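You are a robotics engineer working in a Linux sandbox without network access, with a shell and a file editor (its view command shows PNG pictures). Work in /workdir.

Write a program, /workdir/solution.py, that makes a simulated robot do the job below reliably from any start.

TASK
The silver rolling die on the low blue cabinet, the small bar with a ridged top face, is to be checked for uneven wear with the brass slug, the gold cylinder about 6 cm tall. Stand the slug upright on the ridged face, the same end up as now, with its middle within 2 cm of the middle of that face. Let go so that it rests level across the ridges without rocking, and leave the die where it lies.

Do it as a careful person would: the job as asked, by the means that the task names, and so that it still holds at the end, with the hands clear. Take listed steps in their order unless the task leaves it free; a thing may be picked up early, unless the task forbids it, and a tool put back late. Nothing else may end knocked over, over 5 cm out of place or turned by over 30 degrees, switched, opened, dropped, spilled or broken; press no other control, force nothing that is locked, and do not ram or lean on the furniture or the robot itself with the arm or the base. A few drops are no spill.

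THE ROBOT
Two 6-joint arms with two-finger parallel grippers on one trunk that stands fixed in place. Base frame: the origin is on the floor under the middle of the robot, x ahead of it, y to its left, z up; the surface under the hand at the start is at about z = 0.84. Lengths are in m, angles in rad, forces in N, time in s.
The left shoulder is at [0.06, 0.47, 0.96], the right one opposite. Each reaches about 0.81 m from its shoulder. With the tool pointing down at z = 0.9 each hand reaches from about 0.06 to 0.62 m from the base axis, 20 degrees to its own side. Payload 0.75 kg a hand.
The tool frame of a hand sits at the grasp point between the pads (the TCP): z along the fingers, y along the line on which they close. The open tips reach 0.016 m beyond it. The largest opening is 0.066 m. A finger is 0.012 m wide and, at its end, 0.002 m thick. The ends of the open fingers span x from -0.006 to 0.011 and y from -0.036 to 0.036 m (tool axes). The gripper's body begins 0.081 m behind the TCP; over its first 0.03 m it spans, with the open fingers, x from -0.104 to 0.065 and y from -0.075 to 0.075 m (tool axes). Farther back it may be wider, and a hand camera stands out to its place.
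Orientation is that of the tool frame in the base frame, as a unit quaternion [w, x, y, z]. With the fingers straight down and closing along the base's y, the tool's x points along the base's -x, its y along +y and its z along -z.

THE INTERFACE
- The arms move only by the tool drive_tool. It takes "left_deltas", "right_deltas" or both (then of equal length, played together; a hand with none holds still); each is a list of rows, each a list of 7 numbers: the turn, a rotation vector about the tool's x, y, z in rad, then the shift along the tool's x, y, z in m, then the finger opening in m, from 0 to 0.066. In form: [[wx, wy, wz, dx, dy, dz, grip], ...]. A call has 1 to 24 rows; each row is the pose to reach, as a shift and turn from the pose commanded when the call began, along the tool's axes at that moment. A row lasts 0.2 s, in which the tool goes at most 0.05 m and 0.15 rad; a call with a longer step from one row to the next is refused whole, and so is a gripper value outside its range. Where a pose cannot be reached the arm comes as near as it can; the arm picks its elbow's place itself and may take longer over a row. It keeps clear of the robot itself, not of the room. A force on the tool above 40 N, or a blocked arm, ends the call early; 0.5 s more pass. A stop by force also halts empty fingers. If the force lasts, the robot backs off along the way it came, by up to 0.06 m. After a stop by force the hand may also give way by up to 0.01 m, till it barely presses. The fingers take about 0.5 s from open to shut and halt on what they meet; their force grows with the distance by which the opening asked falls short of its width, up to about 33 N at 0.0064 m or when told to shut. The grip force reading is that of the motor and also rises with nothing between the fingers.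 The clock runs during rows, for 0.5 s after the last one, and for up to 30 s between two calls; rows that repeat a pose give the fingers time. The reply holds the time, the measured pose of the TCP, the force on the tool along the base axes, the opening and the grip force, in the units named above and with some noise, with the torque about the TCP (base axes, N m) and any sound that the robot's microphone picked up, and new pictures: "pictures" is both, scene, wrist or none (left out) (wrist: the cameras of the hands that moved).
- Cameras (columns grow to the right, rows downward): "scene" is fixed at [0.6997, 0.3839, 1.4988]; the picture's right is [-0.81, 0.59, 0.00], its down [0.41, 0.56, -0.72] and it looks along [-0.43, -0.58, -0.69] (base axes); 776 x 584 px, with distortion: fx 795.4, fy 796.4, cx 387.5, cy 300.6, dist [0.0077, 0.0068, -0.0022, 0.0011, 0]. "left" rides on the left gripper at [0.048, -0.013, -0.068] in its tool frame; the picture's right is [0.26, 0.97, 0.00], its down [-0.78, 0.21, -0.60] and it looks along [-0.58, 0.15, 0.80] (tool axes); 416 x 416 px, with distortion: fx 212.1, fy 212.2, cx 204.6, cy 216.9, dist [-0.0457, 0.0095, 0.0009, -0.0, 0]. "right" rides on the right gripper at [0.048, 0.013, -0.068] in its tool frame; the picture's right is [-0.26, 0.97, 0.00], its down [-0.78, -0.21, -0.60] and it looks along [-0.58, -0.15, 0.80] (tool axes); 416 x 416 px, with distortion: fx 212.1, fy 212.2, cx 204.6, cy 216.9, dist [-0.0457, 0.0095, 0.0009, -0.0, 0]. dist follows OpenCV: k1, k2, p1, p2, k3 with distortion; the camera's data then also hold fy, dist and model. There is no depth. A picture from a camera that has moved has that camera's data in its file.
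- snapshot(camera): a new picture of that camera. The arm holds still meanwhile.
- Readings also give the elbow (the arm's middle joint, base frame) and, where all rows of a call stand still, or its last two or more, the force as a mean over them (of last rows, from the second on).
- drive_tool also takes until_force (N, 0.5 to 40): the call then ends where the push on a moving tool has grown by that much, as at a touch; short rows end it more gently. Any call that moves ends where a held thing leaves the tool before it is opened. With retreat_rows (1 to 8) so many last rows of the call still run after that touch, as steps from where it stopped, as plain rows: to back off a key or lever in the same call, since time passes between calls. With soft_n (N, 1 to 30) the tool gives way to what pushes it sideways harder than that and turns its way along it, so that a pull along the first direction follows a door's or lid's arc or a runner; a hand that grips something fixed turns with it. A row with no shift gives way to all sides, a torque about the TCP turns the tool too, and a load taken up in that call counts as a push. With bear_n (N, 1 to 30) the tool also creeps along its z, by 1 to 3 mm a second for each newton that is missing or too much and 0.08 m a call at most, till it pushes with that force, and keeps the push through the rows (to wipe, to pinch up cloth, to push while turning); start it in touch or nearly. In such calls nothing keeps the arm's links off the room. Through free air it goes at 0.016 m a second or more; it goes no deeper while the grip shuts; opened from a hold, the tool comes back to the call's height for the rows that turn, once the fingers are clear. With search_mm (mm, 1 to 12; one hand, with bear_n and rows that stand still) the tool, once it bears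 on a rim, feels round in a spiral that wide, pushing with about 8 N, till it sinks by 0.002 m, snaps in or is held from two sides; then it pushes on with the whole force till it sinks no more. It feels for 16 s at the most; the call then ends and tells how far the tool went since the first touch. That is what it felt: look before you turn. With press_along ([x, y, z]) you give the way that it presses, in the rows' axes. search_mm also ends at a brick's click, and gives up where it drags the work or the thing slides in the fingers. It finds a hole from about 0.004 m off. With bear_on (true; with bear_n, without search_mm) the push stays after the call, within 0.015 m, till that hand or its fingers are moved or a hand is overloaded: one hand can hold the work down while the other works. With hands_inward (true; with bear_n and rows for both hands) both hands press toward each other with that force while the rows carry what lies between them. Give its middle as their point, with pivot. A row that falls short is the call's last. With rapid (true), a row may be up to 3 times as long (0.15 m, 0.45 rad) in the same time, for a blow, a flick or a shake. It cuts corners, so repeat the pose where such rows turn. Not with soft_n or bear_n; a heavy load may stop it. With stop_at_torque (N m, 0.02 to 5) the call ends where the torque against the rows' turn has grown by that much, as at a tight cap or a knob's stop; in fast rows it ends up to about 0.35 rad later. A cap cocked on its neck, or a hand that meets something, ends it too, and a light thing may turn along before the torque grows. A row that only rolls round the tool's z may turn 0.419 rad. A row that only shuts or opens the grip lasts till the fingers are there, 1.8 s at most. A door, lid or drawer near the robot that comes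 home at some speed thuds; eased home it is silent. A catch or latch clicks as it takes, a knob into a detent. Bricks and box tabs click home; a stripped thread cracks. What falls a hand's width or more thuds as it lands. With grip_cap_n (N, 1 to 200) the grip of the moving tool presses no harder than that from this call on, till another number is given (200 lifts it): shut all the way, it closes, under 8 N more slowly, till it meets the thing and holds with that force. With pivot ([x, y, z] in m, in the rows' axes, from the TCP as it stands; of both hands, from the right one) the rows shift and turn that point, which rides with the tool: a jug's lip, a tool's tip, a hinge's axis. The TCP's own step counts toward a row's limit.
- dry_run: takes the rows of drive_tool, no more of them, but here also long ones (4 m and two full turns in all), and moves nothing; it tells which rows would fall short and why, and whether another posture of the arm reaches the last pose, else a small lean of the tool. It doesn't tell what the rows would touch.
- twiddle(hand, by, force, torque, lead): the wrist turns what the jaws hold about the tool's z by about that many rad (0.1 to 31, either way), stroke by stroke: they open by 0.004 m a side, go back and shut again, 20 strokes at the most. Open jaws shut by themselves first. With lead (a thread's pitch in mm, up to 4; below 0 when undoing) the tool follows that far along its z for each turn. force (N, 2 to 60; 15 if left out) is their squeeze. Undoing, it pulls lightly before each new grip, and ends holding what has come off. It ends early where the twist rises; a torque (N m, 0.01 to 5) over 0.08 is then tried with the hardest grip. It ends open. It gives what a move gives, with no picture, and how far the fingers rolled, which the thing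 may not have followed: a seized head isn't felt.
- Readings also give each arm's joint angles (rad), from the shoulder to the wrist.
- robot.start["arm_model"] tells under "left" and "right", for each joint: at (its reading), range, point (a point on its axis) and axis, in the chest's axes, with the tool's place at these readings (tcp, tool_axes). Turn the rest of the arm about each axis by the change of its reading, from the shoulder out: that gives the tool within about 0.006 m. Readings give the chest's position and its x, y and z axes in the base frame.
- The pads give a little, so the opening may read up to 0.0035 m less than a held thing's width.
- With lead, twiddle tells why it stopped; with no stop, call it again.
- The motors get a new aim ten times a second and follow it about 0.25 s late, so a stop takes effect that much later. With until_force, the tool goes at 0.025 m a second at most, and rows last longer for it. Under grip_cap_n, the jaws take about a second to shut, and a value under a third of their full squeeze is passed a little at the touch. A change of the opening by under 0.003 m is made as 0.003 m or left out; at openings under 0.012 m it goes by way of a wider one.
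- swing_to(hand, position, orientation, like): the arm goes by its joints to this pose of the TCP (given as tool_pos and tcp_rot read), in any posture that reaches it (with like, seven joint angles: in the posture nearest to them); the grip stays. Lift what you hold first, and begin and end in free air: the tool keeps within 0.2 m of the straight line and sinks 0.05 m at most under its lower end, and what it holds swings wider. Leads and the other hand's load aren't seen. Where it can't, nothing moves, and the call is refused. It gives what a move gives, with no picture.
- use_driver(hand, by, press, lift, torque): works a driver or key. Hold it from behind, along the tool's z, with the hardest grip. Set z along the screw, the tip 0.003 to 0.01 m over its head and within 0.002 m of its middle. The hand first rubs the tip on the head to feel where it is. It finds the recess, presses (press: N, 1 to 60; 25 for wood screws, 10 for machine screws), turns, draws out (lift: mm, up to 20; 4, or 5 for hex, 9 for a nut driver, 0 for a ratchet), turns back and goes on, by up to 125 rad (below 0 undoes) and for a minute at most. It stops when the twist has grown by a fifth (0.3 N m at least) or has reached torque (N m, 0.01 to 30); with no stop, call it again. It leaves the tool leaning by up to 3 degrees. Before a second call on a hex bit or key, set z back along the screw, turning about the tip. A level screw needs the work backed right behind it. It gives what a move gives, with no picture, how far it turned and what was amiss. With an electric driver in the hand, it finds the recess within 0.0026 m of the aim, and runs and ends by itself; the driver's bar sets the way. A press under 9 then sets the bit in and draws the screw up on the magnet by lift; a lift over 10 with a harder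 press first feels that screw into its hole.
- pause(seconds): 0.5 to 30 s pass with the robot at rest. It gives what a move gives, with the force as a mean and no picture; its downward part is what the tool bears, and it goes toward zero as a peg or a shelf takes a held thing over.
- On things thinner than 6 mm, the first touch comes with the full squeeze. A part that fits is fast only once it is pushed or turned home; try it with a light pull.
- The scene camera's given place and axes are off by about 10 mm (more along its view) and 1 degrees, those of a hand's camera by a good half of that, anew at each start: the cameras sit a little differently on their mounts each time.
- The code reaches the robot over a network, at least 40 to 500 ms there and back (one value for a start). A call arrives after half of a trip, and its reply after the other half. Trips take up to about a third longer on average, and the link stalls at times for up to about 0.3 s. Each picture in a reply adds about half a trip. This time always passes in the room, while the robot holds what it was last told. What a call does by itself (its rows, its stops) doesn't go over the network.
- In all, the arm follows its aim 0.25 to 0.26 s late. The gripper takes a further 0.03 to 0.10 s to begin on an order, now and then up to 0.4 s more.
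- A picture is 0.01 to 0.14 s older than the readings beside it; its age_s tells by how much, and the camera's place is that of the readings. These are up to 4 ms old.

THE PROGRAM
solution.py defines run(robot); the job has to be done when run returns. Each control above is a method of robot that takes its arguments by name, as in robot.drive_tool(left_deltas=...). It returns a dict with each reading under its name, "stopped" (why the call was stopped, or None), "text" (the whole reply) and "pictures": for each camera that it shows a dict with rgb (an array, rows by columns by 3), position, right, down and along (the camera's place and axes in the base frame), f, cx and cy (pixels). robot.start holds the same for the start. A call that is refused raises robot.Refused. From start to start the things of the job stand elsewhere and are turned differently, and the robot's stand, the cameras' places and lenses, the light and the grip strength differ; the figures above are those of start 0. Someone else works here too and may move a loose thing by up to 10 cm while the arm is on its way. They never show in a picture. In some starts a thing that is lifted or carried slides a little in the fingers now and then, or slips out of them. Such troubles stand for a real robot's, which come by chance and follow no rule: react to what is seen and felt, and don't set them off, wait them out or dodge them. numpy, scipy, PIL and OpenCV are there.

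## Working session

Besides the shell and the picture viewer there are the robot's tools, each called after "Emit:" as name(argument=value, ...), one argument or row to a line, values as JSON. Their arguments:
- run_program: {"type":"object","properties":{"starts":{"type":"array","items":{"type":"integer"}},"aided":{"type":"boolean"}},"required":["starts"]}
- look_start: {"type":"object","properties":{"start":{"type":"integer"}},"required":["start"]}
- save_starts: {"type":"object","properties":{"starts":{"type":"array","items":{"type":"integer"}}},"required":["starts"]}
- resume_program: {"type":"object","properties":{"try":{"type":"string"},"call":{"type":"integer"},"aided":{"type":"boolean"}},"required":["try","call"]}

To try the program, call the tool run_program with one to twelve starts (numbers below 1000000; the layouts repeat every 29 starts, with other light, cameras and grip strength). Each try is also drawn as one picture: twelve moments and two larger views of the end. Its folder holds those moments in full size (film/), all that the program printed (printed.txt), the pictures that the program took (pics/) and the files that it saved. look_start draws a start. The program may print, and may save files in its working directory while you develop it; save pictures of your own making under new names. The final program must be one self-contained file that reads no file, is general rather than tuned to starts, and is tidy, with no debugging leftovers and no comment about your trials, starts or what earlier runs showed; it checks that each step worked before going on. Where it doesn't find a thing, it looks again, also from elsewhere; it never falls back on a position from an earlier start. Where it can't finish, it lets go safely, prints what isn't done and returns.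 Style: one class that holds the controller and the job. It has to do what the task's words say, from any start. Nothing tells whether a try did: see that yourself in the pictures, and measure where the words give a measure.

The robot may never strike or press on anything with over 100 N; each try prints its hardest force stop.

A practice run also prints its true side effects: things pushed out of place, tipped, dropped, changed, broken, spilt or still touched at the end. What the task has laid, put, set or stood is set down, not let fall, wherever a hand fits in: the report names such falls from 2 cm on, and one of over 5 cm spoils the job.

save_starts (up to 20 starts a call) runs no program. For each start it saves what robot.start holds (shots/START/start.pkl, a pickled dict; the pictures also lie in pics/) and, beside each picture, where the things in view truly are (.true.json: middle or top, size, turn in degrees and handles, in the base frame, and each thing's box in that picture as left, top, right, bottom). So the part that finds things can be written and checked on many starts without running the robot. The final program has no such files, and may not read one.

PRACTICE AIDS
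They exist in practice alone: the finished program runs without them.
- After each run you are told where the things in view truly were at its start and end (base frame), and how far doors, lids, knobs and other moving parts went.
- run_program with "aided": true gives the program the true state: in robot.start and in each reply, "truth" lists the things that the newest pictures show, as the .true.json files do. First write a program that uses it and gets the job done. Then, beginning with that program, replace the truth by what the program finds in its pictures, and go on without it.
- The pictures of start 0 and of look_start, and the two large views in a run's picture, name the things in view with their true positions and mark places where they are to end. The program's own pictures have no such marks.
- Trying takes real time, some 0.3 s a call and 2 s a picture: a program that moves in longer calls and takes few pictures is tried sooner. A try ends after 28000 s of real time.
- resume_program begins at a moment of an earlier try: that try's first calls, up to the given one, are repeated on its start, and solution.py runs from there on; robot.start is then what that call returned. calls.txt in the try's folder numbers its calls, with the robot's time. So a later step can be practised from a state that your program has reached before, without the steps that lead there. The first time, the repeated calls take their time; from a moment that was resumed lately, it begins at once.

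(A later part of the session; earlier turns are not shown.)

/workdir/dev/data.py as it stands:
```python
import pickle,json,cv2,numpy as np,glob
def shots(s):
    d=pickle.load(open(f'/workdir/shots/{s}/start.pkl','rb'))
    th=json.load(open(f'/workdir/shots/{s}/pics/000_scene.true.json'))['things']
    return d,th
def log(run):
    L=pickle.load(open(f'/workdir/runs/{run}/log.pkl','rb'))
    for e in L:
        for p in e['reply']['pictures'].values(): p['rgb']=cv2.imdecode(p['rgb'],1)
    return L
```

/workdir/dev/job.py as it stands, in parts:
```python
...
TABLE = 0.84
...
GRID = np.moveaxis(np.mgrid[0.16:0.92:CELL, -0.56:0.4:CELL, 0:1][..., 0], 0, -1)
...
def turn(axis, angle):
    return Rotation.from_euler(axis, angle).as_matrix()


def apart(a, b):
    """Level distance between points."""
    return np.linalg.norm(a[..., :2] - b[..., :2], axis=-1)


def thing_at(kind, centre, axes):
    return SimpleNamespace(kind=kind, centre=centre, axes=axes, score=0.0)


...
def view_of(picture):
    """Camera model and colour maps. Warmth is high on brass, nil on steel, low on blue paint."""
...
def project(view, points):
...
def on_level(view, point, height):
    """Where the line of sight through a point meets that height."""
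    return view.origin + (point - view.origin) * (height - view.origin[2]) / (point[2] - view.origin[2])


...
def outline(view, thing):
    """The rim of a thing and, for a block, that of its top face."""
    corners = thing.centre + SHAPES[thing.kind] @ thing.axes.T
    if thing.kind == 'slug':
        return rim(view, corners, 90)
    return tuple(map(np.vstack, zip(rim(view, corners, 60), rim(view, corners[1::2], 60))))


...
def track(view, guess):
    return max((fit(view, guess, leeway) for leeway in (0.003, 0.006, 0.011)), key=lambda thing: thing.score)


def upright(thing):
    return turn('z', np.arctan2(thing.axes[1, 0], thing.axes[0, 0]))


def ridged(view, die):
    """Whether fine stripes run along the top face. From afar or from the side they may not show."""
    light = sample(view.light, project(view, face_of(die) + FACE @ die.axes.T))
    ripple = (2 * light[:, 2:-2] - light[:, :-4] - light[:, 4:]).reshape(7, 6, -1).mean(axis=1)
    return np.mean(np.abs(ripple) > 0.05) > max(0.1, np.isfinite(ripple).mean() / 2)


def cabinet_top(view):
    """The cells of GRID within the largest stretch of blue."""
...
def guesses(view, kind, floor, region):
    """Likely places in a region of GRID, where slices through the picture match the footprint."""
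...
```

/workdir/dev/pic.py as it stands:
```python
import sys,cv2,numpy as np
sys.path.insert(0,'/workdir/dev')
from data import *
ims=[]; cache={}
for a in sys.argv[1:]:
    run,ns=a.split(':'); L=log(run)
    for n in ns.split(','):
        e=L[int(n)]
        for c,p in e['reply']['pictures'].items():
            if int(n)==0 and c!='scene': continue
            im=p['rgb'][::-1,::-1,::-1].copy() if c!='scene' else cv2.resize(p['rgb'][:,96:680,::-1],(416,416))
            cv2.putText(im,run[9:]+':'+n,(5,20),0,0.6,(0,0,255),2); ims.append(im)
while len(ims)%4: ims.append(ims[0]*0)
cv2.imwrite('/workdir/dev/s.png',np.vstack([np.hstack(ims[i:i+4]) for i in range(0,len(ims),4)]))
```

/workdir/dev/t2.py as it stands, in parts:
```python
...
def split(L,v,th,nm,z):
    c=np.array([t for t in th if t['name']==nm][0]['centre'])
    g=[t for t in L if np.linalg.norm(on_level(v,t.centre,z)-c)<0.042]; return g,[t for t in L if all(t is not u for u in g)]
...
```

Emit:
run_program(
  starts=[731004,582113,903457,264890,418236,655321,847772,120945,399018,976543,50321,7777],
)

```text
start 731004: the program ran to its end; ended at 47 s after 28 calls; force stops 0; side effects: none; picture: runs/016_start731004/film.png
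truly, at the start (base frame, m): brass slug middle [0.608, -0.041, 0.87], turned 145.0 degrees; rolling die middle [0.354, -0.061, 0.851], turned -68.0 degrees; steel plate middle [0.326, -0.225, 0.847], turned -86.0 degrees; steel plate middle [0.487, -0.223, 0.847], turned -84.0 degrees; M10 screw blank middle [0.385, -0.427, 0.868], turned -90.0 degrees; M10 screw blank middle [0.46, -0.427, 0.868], turned -90.0 degrees; parts bin middle [0.46, -0.455, 0.877], turned -90.0 degrees; M10 screw blank middle [0.385, -0.483, 0.868], turned -90.0 degrees; M10 screw blank middle [0.535, -0.427, 0.868], turned -90.0 degrees; M10 screw blank middle [0.46, -0.483, 0.868], turned -90.0 degrees; roller cabinet dies drawer middle [0.468, -0.303, 0.69], slid to 0.0 (shut 0.0, open 0.36); M10 screw blank middle [0.535, -0.483, 0.868], turned -90.0 degrees
truly, at the end (base frame, m): brass slug middle [0.353, -0.06, 0.892], turned 162.0 degrees; rolling die middle [0.354, -0.061, 0.851], turned -68.0 degrees; steel plate middle [0.326, -0.225, 0.847], turned -86.0 degrees; steel plate middle [0.487, -0.223, 0.847], turned -84.0 degrees; M10 screw blank middle [0.385, -0.427, 0.868], turned -90.0 degrees; M10 screw blank middle [0.46, -0.427, 0.868], turned -90.0 degrees; M10 screw blank middle [0.385, -0.483, 0.868], turned -90.0 degrees; parts bin middle [0.46, -0.455, 0.877], turned -90.0 degrees; M10 screw blank middle [0.535, -0.427, 0.868], turned -90.0 degrees; M10 screw blank middle [0.46, -0.483, 0.868], turned -90.0 degrees; M10 screw blank middle [0.535, -0.483, 0.868], turned -90.0 degrees
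truly, parts that move: roller cabinet dies drawer slides from 0 (shut) to 360 (open) mm: 0 at the start, 0 to 0 on the way, 0 at the end
Done: the slug stands on the die, 2 mm from the middle of its face.

start 582113: the program ran to its end; ended at 41 s after 27 calls; force stops 0; side effects: none; picture: runs/016_start582113/film.png
truly, at the start (base frame, m): brass slug middle [0.522, 0.004, 0.87], turned -14.0 degrees; rolling die middle [0.378, -0.026, 0.851], turned 76.0 degrees; steel plate middle [0.333, -0.225, 0.847], turned -86.0 degrees; steel plate middle [0.494, -0.223, 0.847], turned -84.0 degrees; M10 screw blank middle [0.385, -0.427, 0.868], turned -90.0 degrees; parts bin middle [0.46, -0.455, 0.877], turned -90.0 degrees; M10 screw blank middle [0.385, -0.483, 0.868], turned -90.0 degrees; roller cabinet dies drawer middle [0.468, -0.303, 0.69], slid to 0.0 (shut 0.0, open 0.36)
truly, at the end (base frame, m): brass slug middle [0.382, -0.03, 0.892], turned -26.0 degrees; rolling die middle [0.378, -0.026, 0.851], turned 76.0 degrees; M10 screw blank middle [0.385, -0.483, 0.868], turned -90.0 degrees; M10 screw blank middle [0.385, -0.427, 0.868], turned -90.0 degrees; parts bin middle [0.46, -0.455, 0.877], turned -90.0 degrees; M10 screw blank middle [0.46, -0.483, 0.868], turned -90.0 degrees; M10 screw blank middle [0.46, -0.427, 0.868], turned -90.0 degrees; steel plate middle [0.333, -0.225, 0.847], turned -86.0 degrees; M10 screw blank middle [0.535, -0.483, 0.868], turned -90.0 degrees; M10 screw blank middle [0.535, -0.427, 0.868], turned -90.0 degrees; steel plate middle [0.494, -0.223, 0.847], turned -84.0 degrees
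truly, parts that move: roller cabinet dies drawer slides from 0 (shut) to 360 (open) mm: 0 at the start, 0 to 0 on the way, 0 at the end
Done: the slug stands on the die, 8 mm from the middle of its face.

start 903457: the program ran to its end; ended at 48 s after 27 calls; force stops 0; side effects: none; picture: runs/016_start903457/film.png
truly, at the start (base frame, m): brass slug middle [0.535, 0.117, 0.87], turned -14.0 degrees; rolling die middle [0.413, -0.065, 0.851], turned 154.0 degrees; steel plate middle [0.39, -0.175, 0.847], turned -86.0 degrees; steel plate middle [0.551, -0.173, 0.847], turned -84.0 degrees; M10 screw blank middle [0.435, -0.433, 0.868], turned -90.0 degrees; parts bin middle [0.51, -0.405, 0.877], turned -90.0 degrees; M10 screw blank middle [0.51, -0.433, 0.868], turned -90.0 degrees; roller cabinet dies drawer middle [0.518, -0.253, 0.69], slid to 0.0 (shut 0.0, open 0.36); M10 screw blank middle [0.585, -0.433, 0.868], turned -90.0 degrees
truly, at the end (base frame, m): brass slug middle [0.413, -0.065, 0.892], turned -38.0 degrees; rolling die middle [0.413, -0.065, 0.851], turned 154.0 degrees; steel plate middle [0.39, -0.175, 0.847], turned -86.0 degrees; M10 screw blank middle [0.435, -0.433, 0.868], turned -90.0 degrees; M10 screw blank middle [0.435, -0.377, 0.868], turned -90.0 degrees; M10 screw blank middle [0.51, -0.433, 0.868], turned -90.0 degrees; parts bin middle [0.51, -0.405, 0.877], turned -90.0 degrees; steel plate middle [0.551, -0.173, 0.847], turned -84.0 degrees; M10 screw blank middle [0.51, -0.377, 0.868], turned -90.0 degrees; M10 screw blank middle [0.585, -0.433, 0.868], turned -90.0 degrees; M10 screw blank middle [0.585, -0.377, 0.868], turned -90.0 degrees
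truly, parts that move: roller cabinet dies drawer slides from 0 (shut) to 360 (open) mm: 0 at the start, 0 to 0 on the way, 0 at the end; roller cabinet keys drawer slides from 0 (shut) to 360 (open) mm: 0 at the start, 0 to 0 on the way, 0 at the end
Done: the slug stands on the die, 1 mm from the middle of its face.

start 264890: the program ran to its end; ended at 55 s after 32 calls; force stops 0; side effects: none; picture: runs/016_start264890/film.png
truly, at the start (base frame, m): brass slug middle [0.644, 0.06, 0.87], turned -7.0 degrees; rolling die middle [0.537, -0.034, 0.851], turned 60.0 degrees; steel plate middle [0.505, -0.225, 0.847], turned -86.0 degrees; M10 screw blank middle [0.335, -0.427, 0.868], turned -90.0 degrees; M10 screw blank middle [0.41, -0.427, 0.868], turned -90.0 degrees; parts bin middle [0.41, -0.455, 0.877], turned -90.0 degrees; M10 screw blank middle [0.335, -0.483, 0.868], turned -90.0 degrees; M10 screw blank middle [0.41, -0.483, 0.868], turned -90.0 degrees; roller cabinet dies drawer middle [0.418, -0.303, 0.69], slid to 0.0 (shut 0.0, open 0.36); steel plate middle [0.666, -0.223, 0.847], turned -84.0 degrees; M10 screw blank middle [0.485, -0.483, 0.868], turned -90.0 degrees
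truly, at the end (base frame, m): brass slug middle [0.54, -0.035, 0.892], turned -15.0 degrees; rolling die middle [0.537, -0.034, 0.851], turned 60.0 degrees; M10 screw blank middle [0.335, -0.483, 0.868], turned -90.0 degrees; M10 screw blank middle [0.335, -0.427, 0.868], turned -90.0 degrees; parts bin middle [0.41, -0.455, 0.877], turned -90.0 degrees; M10 screw blank middle [0.41, -0.483, 0.868], turned -90.0 degrees; M10 screw blank middle [0.41, -0.427, 0.868], turned -90.0 degrees; M10 screw blank middle [0.485, -0.483, 0.868], turned -90.0 degrees; M10 screw blank middle [0.485, -0.427, 0.868], turned -90.0 degrees; steel plate middle [0.505, -0.225, 0.847], turned -86.0 degrees; steel plate middle [0.666, -0.223, 0.847], turned -84.0 degrees
truly, parts that move: roller cabinet dies drawer slides from 0 (shut) to 360 (open) mm: 0 at the start, 0 to 0 on the way, 0 at the end
Done: the slug stands on the die, 4 mm from the middle of its face.

start 418236: the program ran to its end; ended at 51 s after 26 calls; force stops 0; side effects: none; picture: runs/016_start418236/film.png
truly, at the start (base frame, m): brass slug middle [0.615, -0.116, 0.87], turned -107.0 degrees; rolling die middle [0.48, -0.104, 0.851], turned -56.0 degrees; steel plate middle [0.524, -0.275, 0.847], turned -86.0 degrees; M10 screw blank middle [0.385, -0.477, 0.868], turned -90.0 degrees; M10 screw blank middle [0.46, -0.477, 0.868], turned -90.0 degrees; parts bin middle [0.46, -0.505, 0.877], turned -90.0 degrees; M10 screw blank middle [0.385, -0.533, 0.868], turned -90.0 degrees; M10 screw blank middle [0.535, -0.477, 0.868], turned -90.0 degrees; M10 screw blank middle [0.46, -0.533, 0.868], turned -90.0 degrees; steel plate middle [0.685, -0.273, 0.847], turned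 -84.0 degrees; roller cabinet dies drawer middle [0.468, -0.352, 0.69], slid to 0.0 (shut 0.0, open 0.36)
truly, at the end (base frame, m): brass slug middle [0.48, -0.101, 0.892], turned -95.0 degrees; rolling die middle [0.48, -0.104, 0.851], turned -56.0 degrees; steel plate middle [0.524, -0.275, 0.847], turned -86.0 degrees; steel plate middle [0.685, -0.273, 0.847], turned -84.0 degrees; M10 screw blank middle [0.385, -0.477, 0.868], turned -90.0 degrees; M10 screw blank middle [0.46, -0.477, 0.868], turned -90.0 degrees; M10 screw blank middle [0.535, -0.477, 0.868], turned -90.0 degrees; parts bin middle [0.46, -0.505, 0.877], turned -90.0 degrees; roller cabinet dies drawer middle [0.468, -0.352, 0.69], slid to 0.0 (shut 0.0, open 0.36); M10 screw blank middle [0.385, -0.533, 0.868], turned -90.0 degrees
truly, parts that move: roller cabinet dies drawer slides from 0 (shut) to 360 (open) mm: 0 at the start, 0 to 0 on the way, 0 at the end; roller cabinet keys drawer slides from 0 (shut) to 360 (open) mm: 0 at the start, 0 to 0 on the way, 0 at the end
Done: the slug stands on the die, 4 mm from the middle of its face.

start 655321: the program ran to its end; ended at 41 s after 28 calls; force stops 0; side effects: none; picture: runs/016_start655321/film.png
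truly, at the start (base frame, m): brass slug middle [0.419, 0.074, 0.87], turned 174.0 degrees; rolling die middle [0.359, -0.05, 0.851], turned 75.0 degrees; steel plate middle [0.352, -0.175, 0.847], turned -86.0 degrees; steel plate middle [0.513, -0.173, 0.847], turned -84.0 degrees; M10 screw blank middle [0.385, -0.377, 0.868], turned -90.0 degrees; parts bin middle [0.46, -0.405, 0.877], turned -90.0 degrees; M10 screw blank middle [0.385, -0.433, 0.868], turned -90.0 degrees; roller cabinet dies drawer middle [0.468, -0.253, 0.69], slid to 0.0 (shut 0.0, open 0.36); M10 screw blank middle [0.535, -0.433, 0.868], turned -90.0 degrees
truly, at the end (base frame, m): brass slug middle [0.358, -0.052, 0.892], turned 162.0 degrees; rolling die middle [0.359, -0.05, 0.851], turned 75.0 degrees; M10 screw blank middle [0.385, -0.433, 0.868], turned -90.0 degrees; M10 screw blank middle [0.385, -0.377, 0.868], turned -90.0 degrees; steel plate middle [0.352, -0.175, 0.847], turned -86.0 degrees; M10 screw blank middle [0.46, -0.433, 0.868], turned -90.0 degrees; parts bin middle [0.46, -0.405, 0.877], turned -90.0 degrees; M10 screw blank middle [0.535, -0.433, 0.868], turned -90.0 degrees; M10 screw blank middle [0.535, -0.377, 0.868], turned -90.0 degrees; steel plate middle [0.513, -0.173, 0.847], turned -84.0 degrees
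truly, parts that move: roller cabinet dies drawer slides from 0 (shut) to 360 (open) mm: 0 at the start, 0 to 0 on the way, 0 at the end; roller cabinet keys drawer slides from 0 (shut) to 360 (open) mm: 0 at the start, 0 to 0 on the way, 0 at the end
Done: the slug stands on the die, 2 mm from the middle of its face.

start 847772: the program ran to its end; ended at 51 s after 25 calls; force stops 0; side effects: none; picture: runs/016_start847772/film.png
truly, at the start (base frame, m): brass slug middle [0.566, -0.128, 0.87], turned 160.0 degrees; rolling die middle [0.377, 0.036, 0.851], turned -159.0 degrees; steel plate middle [0.475, -0.175, 0.847], turned -86.0 degrees; M10 screw blank middle [0.385, -0.377, 0.868], turned -90.0 degrees; M10 screw blank middle [0.46, -0.377, 0.868], turned -90.0 degrees; M10 screw blank middle [0.385, -0.433, 0.868], turned -90.0 degrees; parts bin middle [0.46, -0.405, 0.877], turned -90.0 degrees; M10 screw blank middle [0.535, -0.377, 0.868], turned -90.0 degrees; M10 screw blank middle [0.46, -0.433, 0.868], turned -90.0 degrees; steel plate middle [0.636, -0.173, 0.847], turned -84.0 degrees; M10 screw blank middle [0.535, -0.433, 0.868], turned -90.0 degrees; roller cabinet dies drawer middle [0.468, -0.252, 0.69], slid to 0.0 (shut 0.0, open 0.36)
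truly, at the end (base frame, m): brass slug middle [0.38, 0.041, 0.892], turned -176.0 degrees; rolling die middle [0.377, 0.036, 0.851], turned -159.0 degrees; steel plate middle [0.475, -0.175, 0.847], turned -86.0 degrees; M10 screw blank middle [0.385, -0.377, 0.868], turned -90.0 degrees; steel plate middle [0.636, -0.173, 0.847], turned -84.0 degrees; M10 screw blank middle [0.46, -0.377, 0.868], turned -90.0 degrees; roller cabinet dies drawer middle [0.468, -0.252, 0.69], slid to 0.0 (shut 0.0, open 0.36); parts bin middle [0.46, -0.405, 0.877], turned -90.0 degrees; M10 screw blank middle [0.535, -0.377, 0.868], turned -90.0 degrees; M10 screw blank middle [0.385, -0.433, 0.868], turned -90.0 degrees; M10 screw blank middle [0.46, -0.433, 0.868], turned -90.0 degrees
truly, parts that move: roller cabinet dies drawer slides from 0 (shut) to 360 (open) mm: 0 at the start, 0 to 0 on the way, 0 at the end; roller cabinet keys drawer slides from 0 (shut) to 360 (open) mm: 0 at the start, 0 to 0 on the way, 0 at the end
Done: the slug stands on the die, 5 mm from the middle of its face.

start 120945: the program ran to its end; ended at 61 s after 31 calls; force stops 0; side effects: none; picture: runs/016_start120945/film.png
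truly, at the start (base frame, m): brass slug middle [0.566, -0.128, 0.87], turned 160.0 degrees; rolling die middle [0.377, 0.036, 0.851], turned -159.0 degrees; M10 screw blank middle [0.385, -0.433, 0.868], turned -90.0 degrees; steel plate middle [0.475, -0.175, 0.847], turned -86.0 degrees; M10 screw blank middle [0.46, -0.433, 0.868], turned -90.0 degrees; parts bin middle [0.46, -0.405, 0.877], turned -90.0 degrees; M10 screw blank middle [0.385, -0.377, 0.868], turned -90.0 degrees; M10 screw blank middle [0.535, -0.433, 0.868], turned -90.0 degrees; M10 screw blank middle [0.46, -0.377, 0.868], turned -90.0 degrees
truly, at the end (base frame, m): brass slug middle [0.38, 0.039, 0.892], turned -177.0 degrees; rolling die middle [0.377, 0.036, 0.851], turned -159.0 degrees; steel plate middle [0.475, -0.175, 0.847], turned -86.0 degrees; M10 screw blank middle [0.385, -0.377, 0.868], turned -90.0 degrees; steel plate middle [0.636, -0.173, 0.847], turned -84.0 degrees; M10 screw blank middle [0.46, -0.377, 0.868], turned -90.0 degrees; roller cabinet dies drawer middle [0.468, -0.252, 0.69], slid to 0.0 (shut 0.0, open 0.36); parts bin middle [0.46, -0.405, 0.877], turned -90.0 degrees; M10 screw blank middle [0.535, -0.377, 0.868], turned -90.0 degrees; M10 screw blank middle [0.385, -0.433, 0.868], turned -90.0 degrees; M10 screw blank middle [0.46, -0.433, 0.868], turned -90.0 degrees
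truly, parts that move: roller cabinet dies drawer slides from 0 (shut) to 360 (open) mm: 0 at the start, 0 to 0 on the way, 0 at the end; roller cabinet keys drawer slides from 0 (shut) to 360 (open) mm: 0 at the start, 0 to 0 on the way, 0 at the end
Done: the slug stands on the die, 4 mm from the middle of its face.

start 399018: the program ran to its end; ended at 38 s after 25 calls; force stops 0; side effects: none; picture: runs/016_start399018/film.png
truly, at the start (base frame, m): brass slug middle [0.555, -0.162, 0.87], turned 158.0 degrees; rolling die middle [0.495, -0.03, 0.851], turned 58.0 degrees; steel plate middle [0.478, -0.275, 0.847], turned -86.0 degrees; M10 screw blank middle [0.335, -0.477, 0.868], turned -90.0 degrees; M10 screw blank middle [0.41, -0.477, 0.868], turned -90.0 degrees; parts bin middle [0.41, -0.505, 0.877], turned -90.0 degrees; steel plate middle [0.639, -0.273, 0.847], turned -84.0 degrees; M10 screw blank middle [0.335, -0.533, 0.868], turned -90.0 degrees; M10 screw blank middle [0.41, -0.533, 0.868], turned -90.0 degrees; M10 screw blank middle [0.485, -0.533, 0.868], turned -90.0 degrees
truly, at the end (base frame, m): brass slug middle [0.493, -0.028, 0.892], turned -180.0 degrees; rolling die middle [0.495, -0.03, 0.851], turned 58.0 degrees; steel plate middle [0.478, -0.275, 0.847], turned -86.0 degrees; steel plate middle [0.639, -0.273, 0.847], turned -84.0 degrees; parts bin middle [0.41, -0.505, 0.877], turned -90.0 degrees
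Done: the slug stands on the die, 2 mm from the middle of its face.

start 976543: the program ran to its end; ended at 47 s after 27 calls; force stops 0; side effects: none; picture: runs/016_start976543/film.png
truly, at the start (base frame, m): brass slug middle [0.557, -0.132, 0.87], turned 101.0 degrees; rolling die middle [0.519, -0.028, 0.851], turned 110.0 degrees; steel plate middle [0.463, -0.268, 0.847], turned -86.0 degrees; M10 screw blank middle [0.435, -0.377, 0.868], turned -90.0 degrees; M10 screw blank middle [0.435, -0.433, 0.868], turned -90.0 degrees; M10 screw blank middle [0.51, -0.377, 0.868], turned -90.0 degrees; parts bin middle [0.51, -0.405, 0.877], turned -90.0 degrees; M10 screw blank middle [0.51, -0.433, 0.868], turned -90.0 degrees; M10 screw blank middle [0.585, -0.377, 0.868], turned -90.0 degrees; steel plate middle [0.624, -0.266, 0.847], turned -84.0 degrees; M10 screw blank middle [0.585, -0.433, 0.868], turned -90.0 degrees
truly, at the end (base frame, m): brass slug middle [0.522, -0.023, 0.892], turned 110.0 degrees; rolling die middle [0.519, -0.028, 0.851], turned 110.0 degrees; steel plate middle [0.463, -0.268, 0.847], turned -86.0 degrees; steel plate middle [0.624, -0.266, 0.847], turned -84.0 degrees; parts bin middle [0.51, -0.405, 0.877], turned -90.0 degrees; roller cabinet dies drawer middle [0.518, -0.252, 0.69], slid to 0.0 (shut 0.0, open 0.36)
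truly, parts that move: roller cabinet dies drawer slides from 0 (shut) to 360 (open) mm: 0 at the start, 0 to 0 on the way, 0 at the end; roller cabinet keys drawer slides from 0 (shut) to 360 (open) mm: 0 at the start, 0 to 0 on the way, 0 at the end
Done: the slug stands on the die, 6 mm from the middle of its face.

start 50321: the program ran to its end; ended at 49 s after 26 calls; force stops 0; side effects: none; picture: runs/016_start50321/film.png
truly, at the start (base frame, m): brass slug middle [0.558, -0.09, 0.87], turned -111.0 degrees; rolling die middle [0.312, -0.082, 0.851], turned 121.0 degrees; steel plate middle [0.324, -0.225, 0.847], turned -86.0 degrees; steel plate middle [0.485, -0.223, 0.847], turned -84.0 degrees; M10 screw blank middle [0.335, -0.427, 0.868], turned -90.0 degrees; M10 screw blank middle [0.41, -0.427, 0.868], turned -90.0 degrees; parts bin middle [0.41, -0.455, 0.877], turned -90.0 degrees; M10 screw blank middle [0.335, -0.483, 0.868], turned -90.0 degrees; M10 screw blank middle [0.485, -0.427, 0.868], turned -90.0 degrees; M10 screw blank middle [0.41, -0.483, 0.868], turned -90.0 degrees; M10 screw blank middle [0.485, -0.483, 0.868], turned -90.0 degrees
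truly, at the end (base frame, m): brass slug middle [0.314, -0.079, 0.892], turned -90.0 degrees; rolling die middle [0.312, -0.082, 0.851], turned 121.0 degrees; steel plate middle [0.324, -0.225, 0.847], turned -86.0 degrees; steel plate middle [0.485, -0.223, 0.847], turned -84.0 degrees; M10 screw blank middle [0.335, -0.427, 0.868], turned -90.0 degrees; M10 screw blank middle [0.41, -0.427, 0.868], turned -90.0 degrees; parts bin middle [0.41, -0.455, 0.877], turned -90.0 degrees; M10 screw blank middle [0.335, -0.483, 0.868], turned -90.0 degrees; M10 screw blank middle [0.485, -0.427, 0.868], turned -90.0 degrees; M10 screw blank middle [0.41, -0.483, 0.868], turned -90.0 degrees; M10 screw blank middle [0.485, -0.483, 0.868], turned -90.0 degrees
truly, parts that move: roller cabinet dies drawer slides from 0 (shut) to 360 (open) mm: 0 at the start, 0 to 0 on the way, 0 at the end
Done: the slug stands on the die, 4 mm from the middle of its face.

start 7777: the program ran to its end; ended at 78 s after 41 calls; force stops 0; side effects: none; picture: runs/016_start7777/film.png
truly, at the start (base frame, m): brass slug middle [0.695, -0.132, 0.87], turned -125.0 degrees; rolling die middle [0.474, -0.034, 0.851], turned -175.0 degrees; steel plate middle [0.508, -0.225, 0.847], turned -86.0 degrees; M10 screw blank middle [0.385, -0.427, 0.868], turned -90.0 degrees; M10 screw blank middle [0.46, -0.427, 0.868], turned -90.0 degrees; parts bin middle [0.46, -0.455, 0.877], turned -90.0 degrees; M10 screw blank middle [0.385, -0.483, 0.868], turned -90.0 degrees; M10 screw blank middle [0.535, -0.427, 0.868], turned -90.0 degrees; M10 screw blank middle [0.46, -0.483, 0.868], turned -90.0 degrees; steel plate middle [0.669, -0.223, 0.847], turned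 -84.0 degrees; roller cabinet dies drawer middle [0.468, -0.303, 0.69], slid to 0.0 (shut 0.0, open 0.36)
truly, at the end (base frame, m): brass slug middle [0.469, -0.035, 0.892], turned -106.0 degrees; rolling die middle [0.474, -0.034, 0.851], turned -175.0 degrees; steel plate middle [0.508, -0.225, 0.847], turned -86.0 degrees; steel plate middle [0.669, -0.223, 0.847], turned -84.0 degrees; M10 screw blank middle [0.385, -0.427, 0.868], turned -90.0 degrees; M10 screw blank middle [0.46, -0.427, 0.868], turned -90.0 degrees; M10 screw blank middle [0.535, -0.427, 0.868], turned -90.0 degrees; parts bin middle [0.46, -0.455, 0.877], turned -90.0 degrees; roller cabinet dies drawer middle [0.468, -0.303, 0.69], slid to 0.0 (shut 0.0, open 0.36); M10 screw blank middle [0.385, -0.483, 0.868], turned -90.0 degrees; M10 screw blank middle [0.46, -0.483, 0.868], turned -90.0 degrees
truly, parts that move: roller cabinet dies drawer slides from 0 (shut) to 360 (open) mm: 0 at the start, 0 to 0 on the way, 0 at the end; roller cabinet keys drawer slides from 0 (shut) to 360 (open) mm: 0 at the start, 0 to 0 on the way, 0 at the end
Starting over: the right hand camera does not show the die. / Starting over: the right hand camera does not show the die. / Done: the slug stands on the die, 2 mm from the middle of its face.
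```

```bash
cd /workdir; head -26 runs/016_start7777/out.txt | cut -c1-130; python dev/pic.py 016_start7777:0,3,9,16
```

```text
#0 0.0  
     saw slug [ 688 -148  870] lean [0. 0.] yaw 44 score 0.95 
     saw die [460 -49 851] lean [0. 0.] yaw 5 score 1.13 
#1 3.5 choose_arm.park.move l w66.0 F6 err [-1 -1  1] r0.250 t0/0
#2 7.2 inspect.move r w66.0 F8 err [-1 -1  2] r0.471 t53/0
#3 8.0 inspect r w66.0 F8 
     saw die [555 120 808] lean [0.5 0.8] yaw 66 score 0.48 
#4 10.4 inspect.move r w66.0 F22 err [-3 -1 -8] r0.660 t53/0
#5 11.2 inspect r w66.0 F23 
Starting over: the right hand camera does not show the die.
#6 15.9 survey.overviews.park.move r w66.0 F9 err [2 0 4] r0.250 t0/0
#7 16.7 survey.overviews r w66.0 F10 
     saw slug [ 688 -148  870] lean [0. 0.] yaw 105 score 0.96 
     saw die [460 -49 851] lean [0. 0.] yaw 5 score 1.13 
#8 21.3 inspect.move r w66.0 F14 err [1 2 5] r0.471 t53/0
#9 22.1 inspect r w66.0 F13 
Starting over: the right hand camera does not show the die.
#10 26.3 survey.overviews.park.move r w66.0 F16 err [ 3 -2  3] r0.250 t0/0
#11 27.1 survey.overviews r w66.0 F16 
#12 30.8 survey.overviews.move l w66.0 F13 err [-1  4  3] r0.361 t20/0
#13 31.6 survey.overviews l w66.0 F13 
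     saw slug [ 688 -148  870] lean [0. 0.] yaw 70 score 0.96 
     saw die [464 -34 851] lean [0. 0.] yaw 5 score 0.89 
#14 35.7 choose_arm.park.move l w66.0 F14 err [2 1 0] r0.250 t0/0
#15 39.1 inspect.move r w66.0 F14 err [ 0  0 -2] r0.485 t53/0
#16 39.9 inspect r w66.0 F13 
```

View /workdir/dev/s.png

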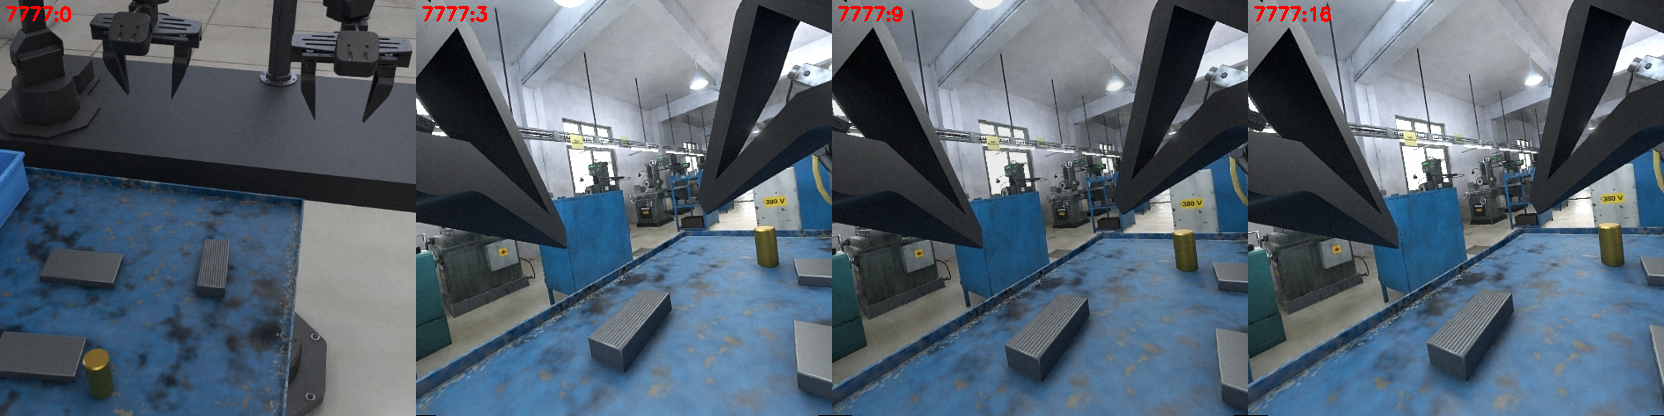

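```bash
cd /workdir; python - <<'E'
import sys; sys.path.insert(0,'dev')
from data import *; from job import *
L=log('016_start7777'); ims=[]
for n in (3,9,16):
    p=L[n]['reply']['pictures']['right']; v=view_of(p); im=p['rgb'][...,::-1].copy()
    g=thing_at('die',np.array([.46,-.049,.851]),turn('z',0.09))
    for k,gg in enumerate([g,*guesses(v,'die',TABLE,apart(GRID,g.centre)<0.15)]):
        t=track(v,gg); pl=track(v,thing_at('plate', on_level(v, t.centre, gg.centre[2] - 0.004), upright(t)))
        print(n,gg.centre.round(3),t.centre.round(3),'%.2f %.2f'%(t.score,pl.score),ridged(v,t))
        if k<3:
            for q in project(v,outline(v,t)[0]): cv2.circle(im,tuple(np.round(q).astype(int)),1,[(0,0,255),(0,255,0),(0,255,255)][k],-1)
    g=cv2.cvtColor((np.nan_to_num(v.grey)/1.1*255).astype(np.uint8),cv2.COLOR_GRAY2BGR)
    ims.append(np.vstack([im[::-1,::-1],g[::-1,::-1]]))
cv2.imwrite('dev/s.png',np.hstack(ims))
E
```

```text
3 [ 0.46  -0.049  0.851] [ 0.454 -0.051  0.872] 0.53 0.64 False
3 [ 0.492 -0.024  0.851] [ 0.485 -0.03   0.855] 0.76 0.72 False
3 [ 0.48  -0.192  0.851] [ 0.472 -0.191  0.851] 0.00 0.00 False
3 [0.512 0.064 0.851] [0.555 0.12  0.808] 0.48 0.28 False
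3 [0.484 0.06  0.851] [0.491 0.082 0.841] 0.27 0.33 False
3 [0.54  0.052 0.851] [0.561 0.067 0.841] 0.41 0.45 False
3 [ 0.592 -0.072  0.851] [ 0.597 -0.064  0.846] 0.31 0.25 False
3 [ 0.56  -0.076  0.851] [ 0.591 -0.052  0.819] 0.35 0.34 False
9 [ 0.46  -0.049  0.851] [ 0.46  -0.045  0.868] 0.52 0.64 False
9 [ 0.488 -0.024  0.851] [ 0.484 -0.029  0.855] 0.75 0.72 False
9 [ 0.48  -0.192  0.851] [ 0.472 -0.19   0.851] 0.00 0.00 False
9 [0.512 0.068 0.851] [0.531 0.097 0.832] 0.33 0.28 False
9 [0.484 0.06  0.851] [0.5   0.08  0.839] 0.27 0.32 False
9 [0.54  0.052 0.851] [0.56  0.068 0.84 ] 0.40 0.44 False
9 [ 0.592 -0.072  0.851] [ 0.595 -0.064  0.847] 0.32 0.27 False
9 [ 0.492 -0.148  0.851] [ 0.506 -0.144  0.841] 0.15 0.14 False
16 [ 0.46  -0.049  0.851] [ 0.458 -0.045  0.868] 0.54 0.62 False
16 [ 0.488 -0.024  0.851] [ 0.483 -0.03   0.855] 0.76 0.71 False
16 [0.508 0.064 0.851] [0.541 0.115 0.813] 0.33 0.28 False
16 [0.476 0.06  0.851] [0.471 0.053 0.853] 0.26 0.32 False
16 [ 0.592 -0.072  0.851] [ 0.595 -0.064  0.846] 0.33 0.24 False
16 [0.54  0.052 0.851] [0.559 0.067 0.84 ] 0.41 0.44 False
16 [0.332 0.008 0.851] [0.349 0.015 0.86 ] 0.02 0.04 False
```

View /workdir/dev/s.png

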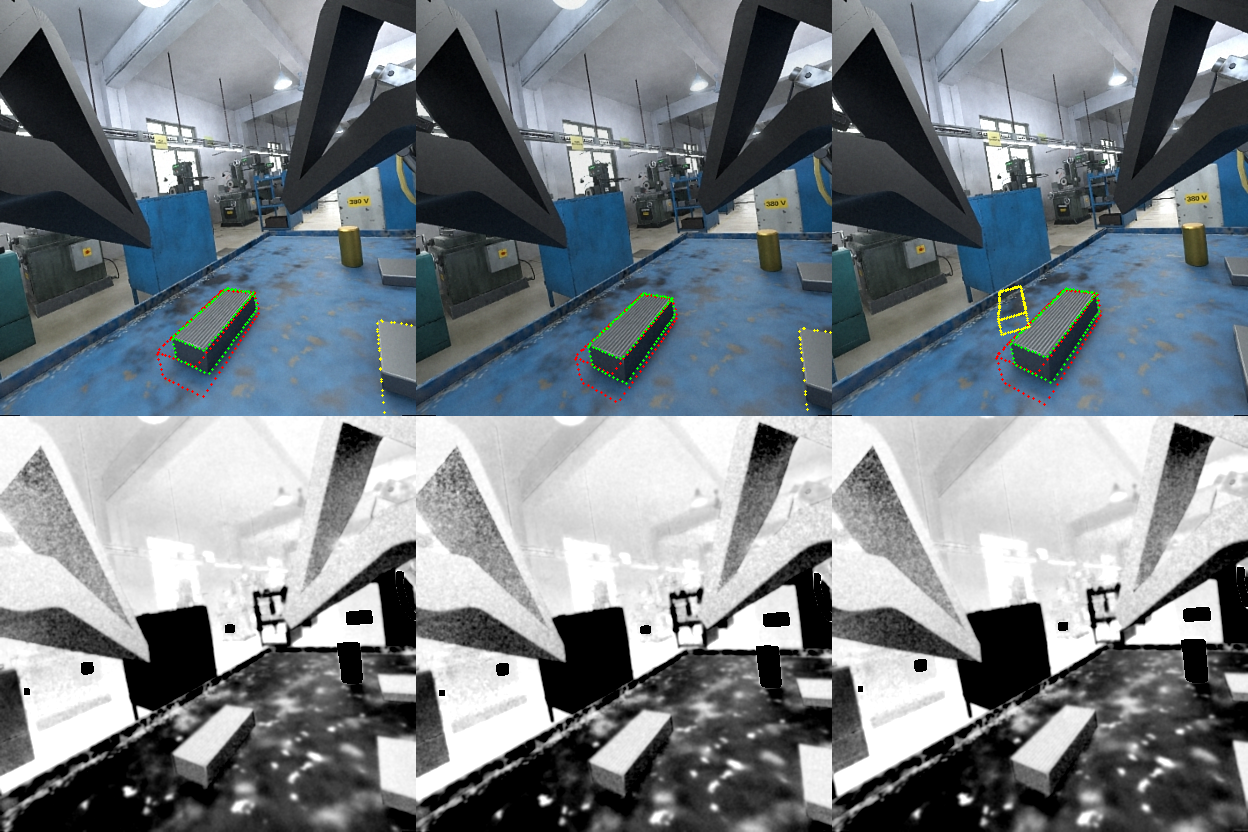

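```bash
cd /workdir; cat > dev/t18.py <<'E'
# candidates for the die in logged pictures, with their rivals
import sys,cv2,numpy as np,re,os,pickle
sys.path.insert(0,'/workdir/dev')
from data import *
from job import *
out=[]
def cands(v,region,exp,c,tag,run):
    C=[]
    for g in [*exp,*guesses(v,'die',TABLE,region)]:
        t=track(v,g)
        if t.score<0.3: continue
        pl=track(v,thing_at('plate', on_level(v, t.centre, g.centre[2] - 0.004), upright(t)))
        C.append(dict(s=t.score,dz=t.centre[2]-0.851,rs=pl.score,rdz=pl.centre[2]-0.847,rg=ridged(v,t),err=apart(on_level(v,t.centre,.851),c)))
    out.append(dict(run=run,tag=tag,C=C))
truth={s:[t for t in shots(s)[1] if t['name']=='rolling die'][0] for s in range(29)}
for run in sorted(os.listdir('runs')):
    if run[:3] not in ('011','012','013','014','016'): continue
    L=pickle.load(open(f'runs/{run}/log.pkl','rb')); T=truth[int(run[9:])%29]; c=np.array(T['centre']); seen=set()
    for i,e in enumerate(L):
        tag=e['tag'] if i else 'scene'
        tag={'inspect':'inspect','':'final','scene':'scene','check':'final','survey.overviews':'lookout'}.get(tag,'over' if 'centre_over' in tag else None)
        for cam,p in e['reply']['pictures'].items():
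            if tag is None or tag in seen or (tag=='scene')!=(cam=='scene'): continue
            seen.add(tag); p['rgb']=cv2.imdecode(p['rgb'],1); v=view_of(p)
            g=thing_at('die',c,turn('z',np.radians(T['yaw'])))
            if tag in('scene','lookout'): cands(v,cabinet_top(v),[],c,tag,run)
            else: cands(v,apart(GRID,c)<0.2,[g],c,tag,run)
for s in range(40):
    d,th=shots(s); v=view_of(d['pictures']['scene']); cands(v,cabinet_top(v),[],np.array(truth[s%29]['centre']),'scene','shot%d'%s)
pickle.dump(out,open('dev/cands.pkl','wb')); print(len(out))
E
time python dev/t18.py
cat > dev/t19.py <<'E'
import pickle,numpy as np
O=pickle.load(open('/workdir/dev/cands.pkl','rb'))
for tag in ('scene','inspect','over','final','lookout'):
    T=[max([c for c in o['C'] if c['err']<0.045],key=lambda c:c['s']+.15*c['rg'],default=None) for o in O if o['tag']==tag]
    print(tag,len(T),'missing',sum(t is None for t in T)); T=[t for t in T if t]
    for k in ('s','dz','rs','rdz'): print('  ',k,np.percentile([t[k] for t in T],[0,5,50,95,100]).round(3))
for sig in (9,0.1,0.07,0.05,0.04):
  f=lambda s,dz:s*np.exp(-.5*(dz/sig)**2)
  for tags in (('scene','lookout'),('inspect','over','final')):
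    tm=[];ts=[];gap=[];fa=[]
    for o in O:
        if o['tag'] not in tags: continue
        R=[]
        for c in o['C']:
            s=f(c['s'],c['dz'])+.15*c['rg']; r=0 if c['rg'] else f(c['rs'],c['rdz']); R.append((s-max(r,.4)/2,s,s-r,c['err']<0.045))
        t=max([r for r in R if r[3]],default=None); F=[r for r in R if not r[3] and r[1]>.45 and r[2]>0.0]
        if t: tm.append(t[2]); ts.append(t[1]); gap.append(t[0]-max([r[0] for r in F],default=0))
        fa.append(len(F)>0)
    print(sig,tags[0],'margin',np.sort(tm)[:4].round(2),'score',np.sort(ts)[:4].round(2),'gap',np.sort(gap)[:4].round(2),'false %.2f'%np.mean(fa))
E
python dev/t19.py
```

```text
215
scene 84 missing 2
   s [0.739 0.906 0.972 0.995 1.   ]
   dz [-0.026 -0.021 -0.007  0.012  0.015]
   rs [0.416 0.451 0.587 0.774 0.924]
   rdz [-0.065 -0.055 -0.03  -0.007 -0.002]
inspect 44 missing 0
   s [0.761 0.867 0.973 0.997 0.998]
   dz [-0.021 -0.016 -0.007  0.004  0.006]
   rs [0.569 0.618 0.733 0.783 0.792]
   rdz [-0.06  -0.059 -0.02  -0.008 -0.007]
over 43 missing 0
   s [0.421 0.503 0.833 0.915 0.918]
   dz [-0.013 -0.012 -0.003  0.004  0.007]
   rs [0.458 0.461 0.561 0.693 0.755]
   rdz [-0.037 -0.035 -0.008  0.001  0.003]
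final 42 missing 0
   s [0.458 0.758 0.88  0.957 0.959]
   dz [-0.02  -0.015 -0.007  0.004  0.009]
   rs [0.503 0.53  0.638 0.718 0.783]
   rdz [-0.069 -0.06  -0.02  -0.006 -0.004]
lookout 2 missing 0
   s [0.892 0.896 0.939 0.982 0.987]
   dz [-0.01  -0.01  -0.009 -0.007 -0.007]
   rs [0.805 0.811 0.87  0.928 0.935]
   rdz [-0.031 -0.031 -0.029 -0.027 -0.027]
9 scene margin [0.05 0.07 0.09 0.15] score [0.74 0.89 0.92 0.92] gap [0.16 0.18 0.19 0.19] false 0.71
9 inspect margin [0.04 0.08 0.1  0.11] score [0.57 0.6  0.61 0.64] gap [0.01 0.05 0.05 0.09] false 0.63
0.1 scene margin [0.08 0.09 0.12 0.18] score [0.72 0.89 0.91 0.91] gap [0.17 0.18 0.19 0.2 ] false 0.69
0.1 inspect margin [0.05 0.08 0.11 0.15] score [0.57 0.59 0.61 0.64] gap [0.01 0.05 0.07 0.1 ] false 0.60
0.07 scene margin [0.11 0.12 0.15 0.18] score [0.71 0.88 0.89 0.9 ] gap [0.17 0.18 0.2  0.21] false 0.66
0.07 inspect margin [0.06 0.08 0.11 0.16] score [0.57 0.59 0.6  0.64] gap [0.01 0.06 0.09 0.1 ] false 0.58
0.05 scene margin [0.16 0.17 0.17 0.21] score [0.68 0.85 0.87 0.88] gap [0.16 0.2  0.21 0.21] false 0.62
0.05 inspect margin [0.07 0.09 0.12 0.16] score [0.57 0.59 0.6  0.64] gap [0.02 0.06 0.1  0.1 ] false 0.55
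0.04 scene margin [0.17 0.19 0.21 0.23] score [0.65 0.81 0.84 0.85] gap [0.14 0.2  0.21 0.23] false 0.60
0.04 inspect margin [0.09 0.1  0.13 0.16] score [0.57 0.59 0.6  0.64] gap [0.02 0.06 0.1  0.1 ] false 0.48
real	1m45.401s
user	1m44.978s
sys	0m0.396s
```

```bash
cd /workdir; cat > dev/t20.py <<'E'
import pickle,numpy as np
O=pickle.load(open('/workdir/dev/cands.pkl','rb'))
f=lambda s,dz:s*np.exp(-.5*(dz/.05)**2); A=[]; FS=[]
for o in O:
    R=[]
    for c in o['C']:
        s=f(c['s'],c['dz'])+.15*c['rg']; r=0 if c['rg'] else f(c['rs'],c['rdz']); R.append((s-max(r,.4)/2,s,s-r,c['err']<0.045,c['rg'],c['err']))
    t=max([r for r in R if r[3]],default=None); F=[r for r in R if not r[3] and r[1]>.45 and r[2]>0.0]
    if F: FS.append((max(r[1] for r in F),o['run'],o['tag']))
    if t is None: print('missing',o['run'],np.round(sorted(R)[-2:],2))
    elif F: A.append((t[0]-max(F)[0],o['run'],o['tag'],np.round(t,2),np.round(max(F),2)))
for a in sorted(A,key=lambda a:a[0])[:9]: print(*a[1:])
print(sorted(FS)[-12:]); print(np.percentile([x[0] for x in FS],[25,50,75,90]))
E
python dev/t20.py
```

```text
missing 012_start111 [[0.35 0.59 0.12 0.   0.   0.25]
 [0.56 0.96 0.16 0.   0.   0.06]]
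missing 016_start120945 [[0.29 0.49 0.09 0.   0.   0.08]
 [0.65 0.91 0.38 0.   0.   0.05]]
016_start7777 final [0.4  0.6  0.6  1.   1.   0.01] [0.38 0.65 0.11 0.   0.   0.18]
012_start114 over [0.58 0.86 0.31 1.   0.   0.01] [0.53 0.73 0.73 0.   1.   0.16]
016_start731004 inspect [0.44 0.76 0.12 1.   0.   0.02] [0.34 0.66 0.02 0.   0.   0.17]
013_start121 final [0.43 0.69 0.16 1.   0.   0.02] [0.33 0.57 0.09 0.   0.   0.17]
012_start110 inspect [0.62 0.91 0.32 1.   0.   0.01] [0.49 0.72 0.27 0.   0.   0.12]
013_start125 final [0.57 0.81 0.33 1.   0.   0.  ] [0.44 0.64 0.64 0.   0.   0.13]
014_start116 over [0.44 0.64 0.64 1.   1.   0.  ] [0.3  0.5  0.5  0.   1.   0.19]
016_start731004 final [0.45 0.73 0.17 1.   0.   0.02] [0.32 0.52 0.25 0.   0.   0.15]
shot39 scene [0.65 0.93 0.37 1.   0.   0.03] [0.49 0.7  0.28 0.   0.   0.3 ]
[(np.float64(0.6776936744946911), '014_start139', 'over'), (np.float64(0.6786332625415834), 'shot18', 'scene'), (np.float64(0.6827988596969646), 'shot10', 'scene'), (np.float64(0.6865178640519385), '012_start104', 'inspect'), (np.float64(0.6915944047044545), '013_start104', 'inspect'), (np.float64(0.6981602184775952), 'shot32', 'scene'), (np.float64(0.7024913838401796), 'shot39', 'scene'), (np.float64(0.7095863852365641), '012_start114', 'final'), (np.float64(0.7196530617071532), '012_start110', 'inspect'), (np.float64(0.7255085925783324), '012_start114', 'over'), (np.float64(0.912597963844167), '016_start120945', 'scene'), (np.float64(0.9566243238593277), '012_start111', 'scene')]
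[0.50731487 0.56223426 0.62783191 0.66977822]
```

```bash
cd /workdir; sed -n 27,48p runs/015_start10/out.txt | cut -c1-150; python - <<'E'
import re,os,numpy as np
S={'pick.inspect':[],'pick':[]}
for run in os.listdir('runs'):
    if run[:3] not in('014','016'): continue
    for tag,z,l,sc in re.findall(r'\d (pick\.inspect|pick) [lr] w.*\n +saw slug \[.* (\d+)\] lean \[(.*)\] .*score (\S+)',open(f'runs/{run}/out.txt').read()):
        S[tag].append((float(z),np.hypot(*map(float,l.split())),float(sc)))
for k,v in S.items(): print(k,len(v),np.min(v,0),np.max(v,0))
E
```

```text
#17 35.7 recover.let_go.move r w65.8 F22 err [ 2  2 14] r0.578 t36/5
#18 37.3 recover.let_go.move r w65.8 F19 err [ 0 -1  1] r0.518 t36/5
#19 40.3 _survey.<lambda>.survey.overviews.park.move r w65.8 F9 err [-1 -1  0] r0.250 t0/0
#20 41.3 _survey.<lambda>.survey.overviews r w65.8 F10 slug [ 541 -116  855] t90 die [380  23 851] t0
     saw slug [ 524 -128  870] lean [0. 0.] yaw 69 score 0.78 
     saw die [357  27 851] lean [0. 0.] yaw 118 score 0.98 
#21 46.1 _inspect.<lambda>.inspect.move r w65.8 F14 err [-1  0  0] r0.469 t35/0
#22 47.1 _inspect.<lambda>.inspect r w65.8 F14 slug [ 541 -116  855] t90 die [380  23 851] t0
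     saw die [382  19 841] lean [ 0.7 -0.9] yaw 113 score 0.95 
#23 49.9 pick._inspect.<lambda>.inspect.move r w65.8 F16 err [0 1 3] r0.467 t35/0
#24 51.0 pick._inspect.<lambda>.inspect r w65.8 F15 slug [ 541 -116  855] t90 die [380  23 851] t0
     saw slug [ 551 -115  835] lean [-3.3  1.8] yaw 161 score 0.98 
#25 53.7 pick.move r w65.8 F17 err [2 2 1] r0.561 t35/0
#26 54.7 pick r w65.8 F16 slug [ 541 -116  855] t90 die [380  23 851] t0
     saw slug [ 566 -109  832] lean [ 1.3 -1.8] yaw -124 score 0.64 
#27 57.9 pick.grasp.move r w65.6 F3 err [-4 -2 17] r0.624 t35/4 STOP stopped in row 10 (right hand): the force on the tool passed its limit at 40 N (t
#28 59.4 pick.grasp.move r w65.8 F30 err [ 2  1 17] r0.624 t35/4
#29 60.9 pick.grasp.move r w66.0 F32 err [ 3  2 17] r0.624 t35/4
#30 62.3 pick.grasp.move r w65.6 F21 err [ 3  2 16] r0.624 t35/4
Starting over: the right hand stayed 17 mm short of its aim.
#31 65.0 recover.let_go.move r w65.8 F22 err [-2 -2 -8] r0.577 t37/5
#32 66.6 recover.let_go.move r w65.8 F18 err [0 0 2] r0.517 t37/5
pick.inspect 20 [849.           2.28035085   0.93      ] [873.           5.42309875   1.        ]
pick 20 [856.           1.81107703   0.9       ] [876.           6.06052803   1.        ]
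```

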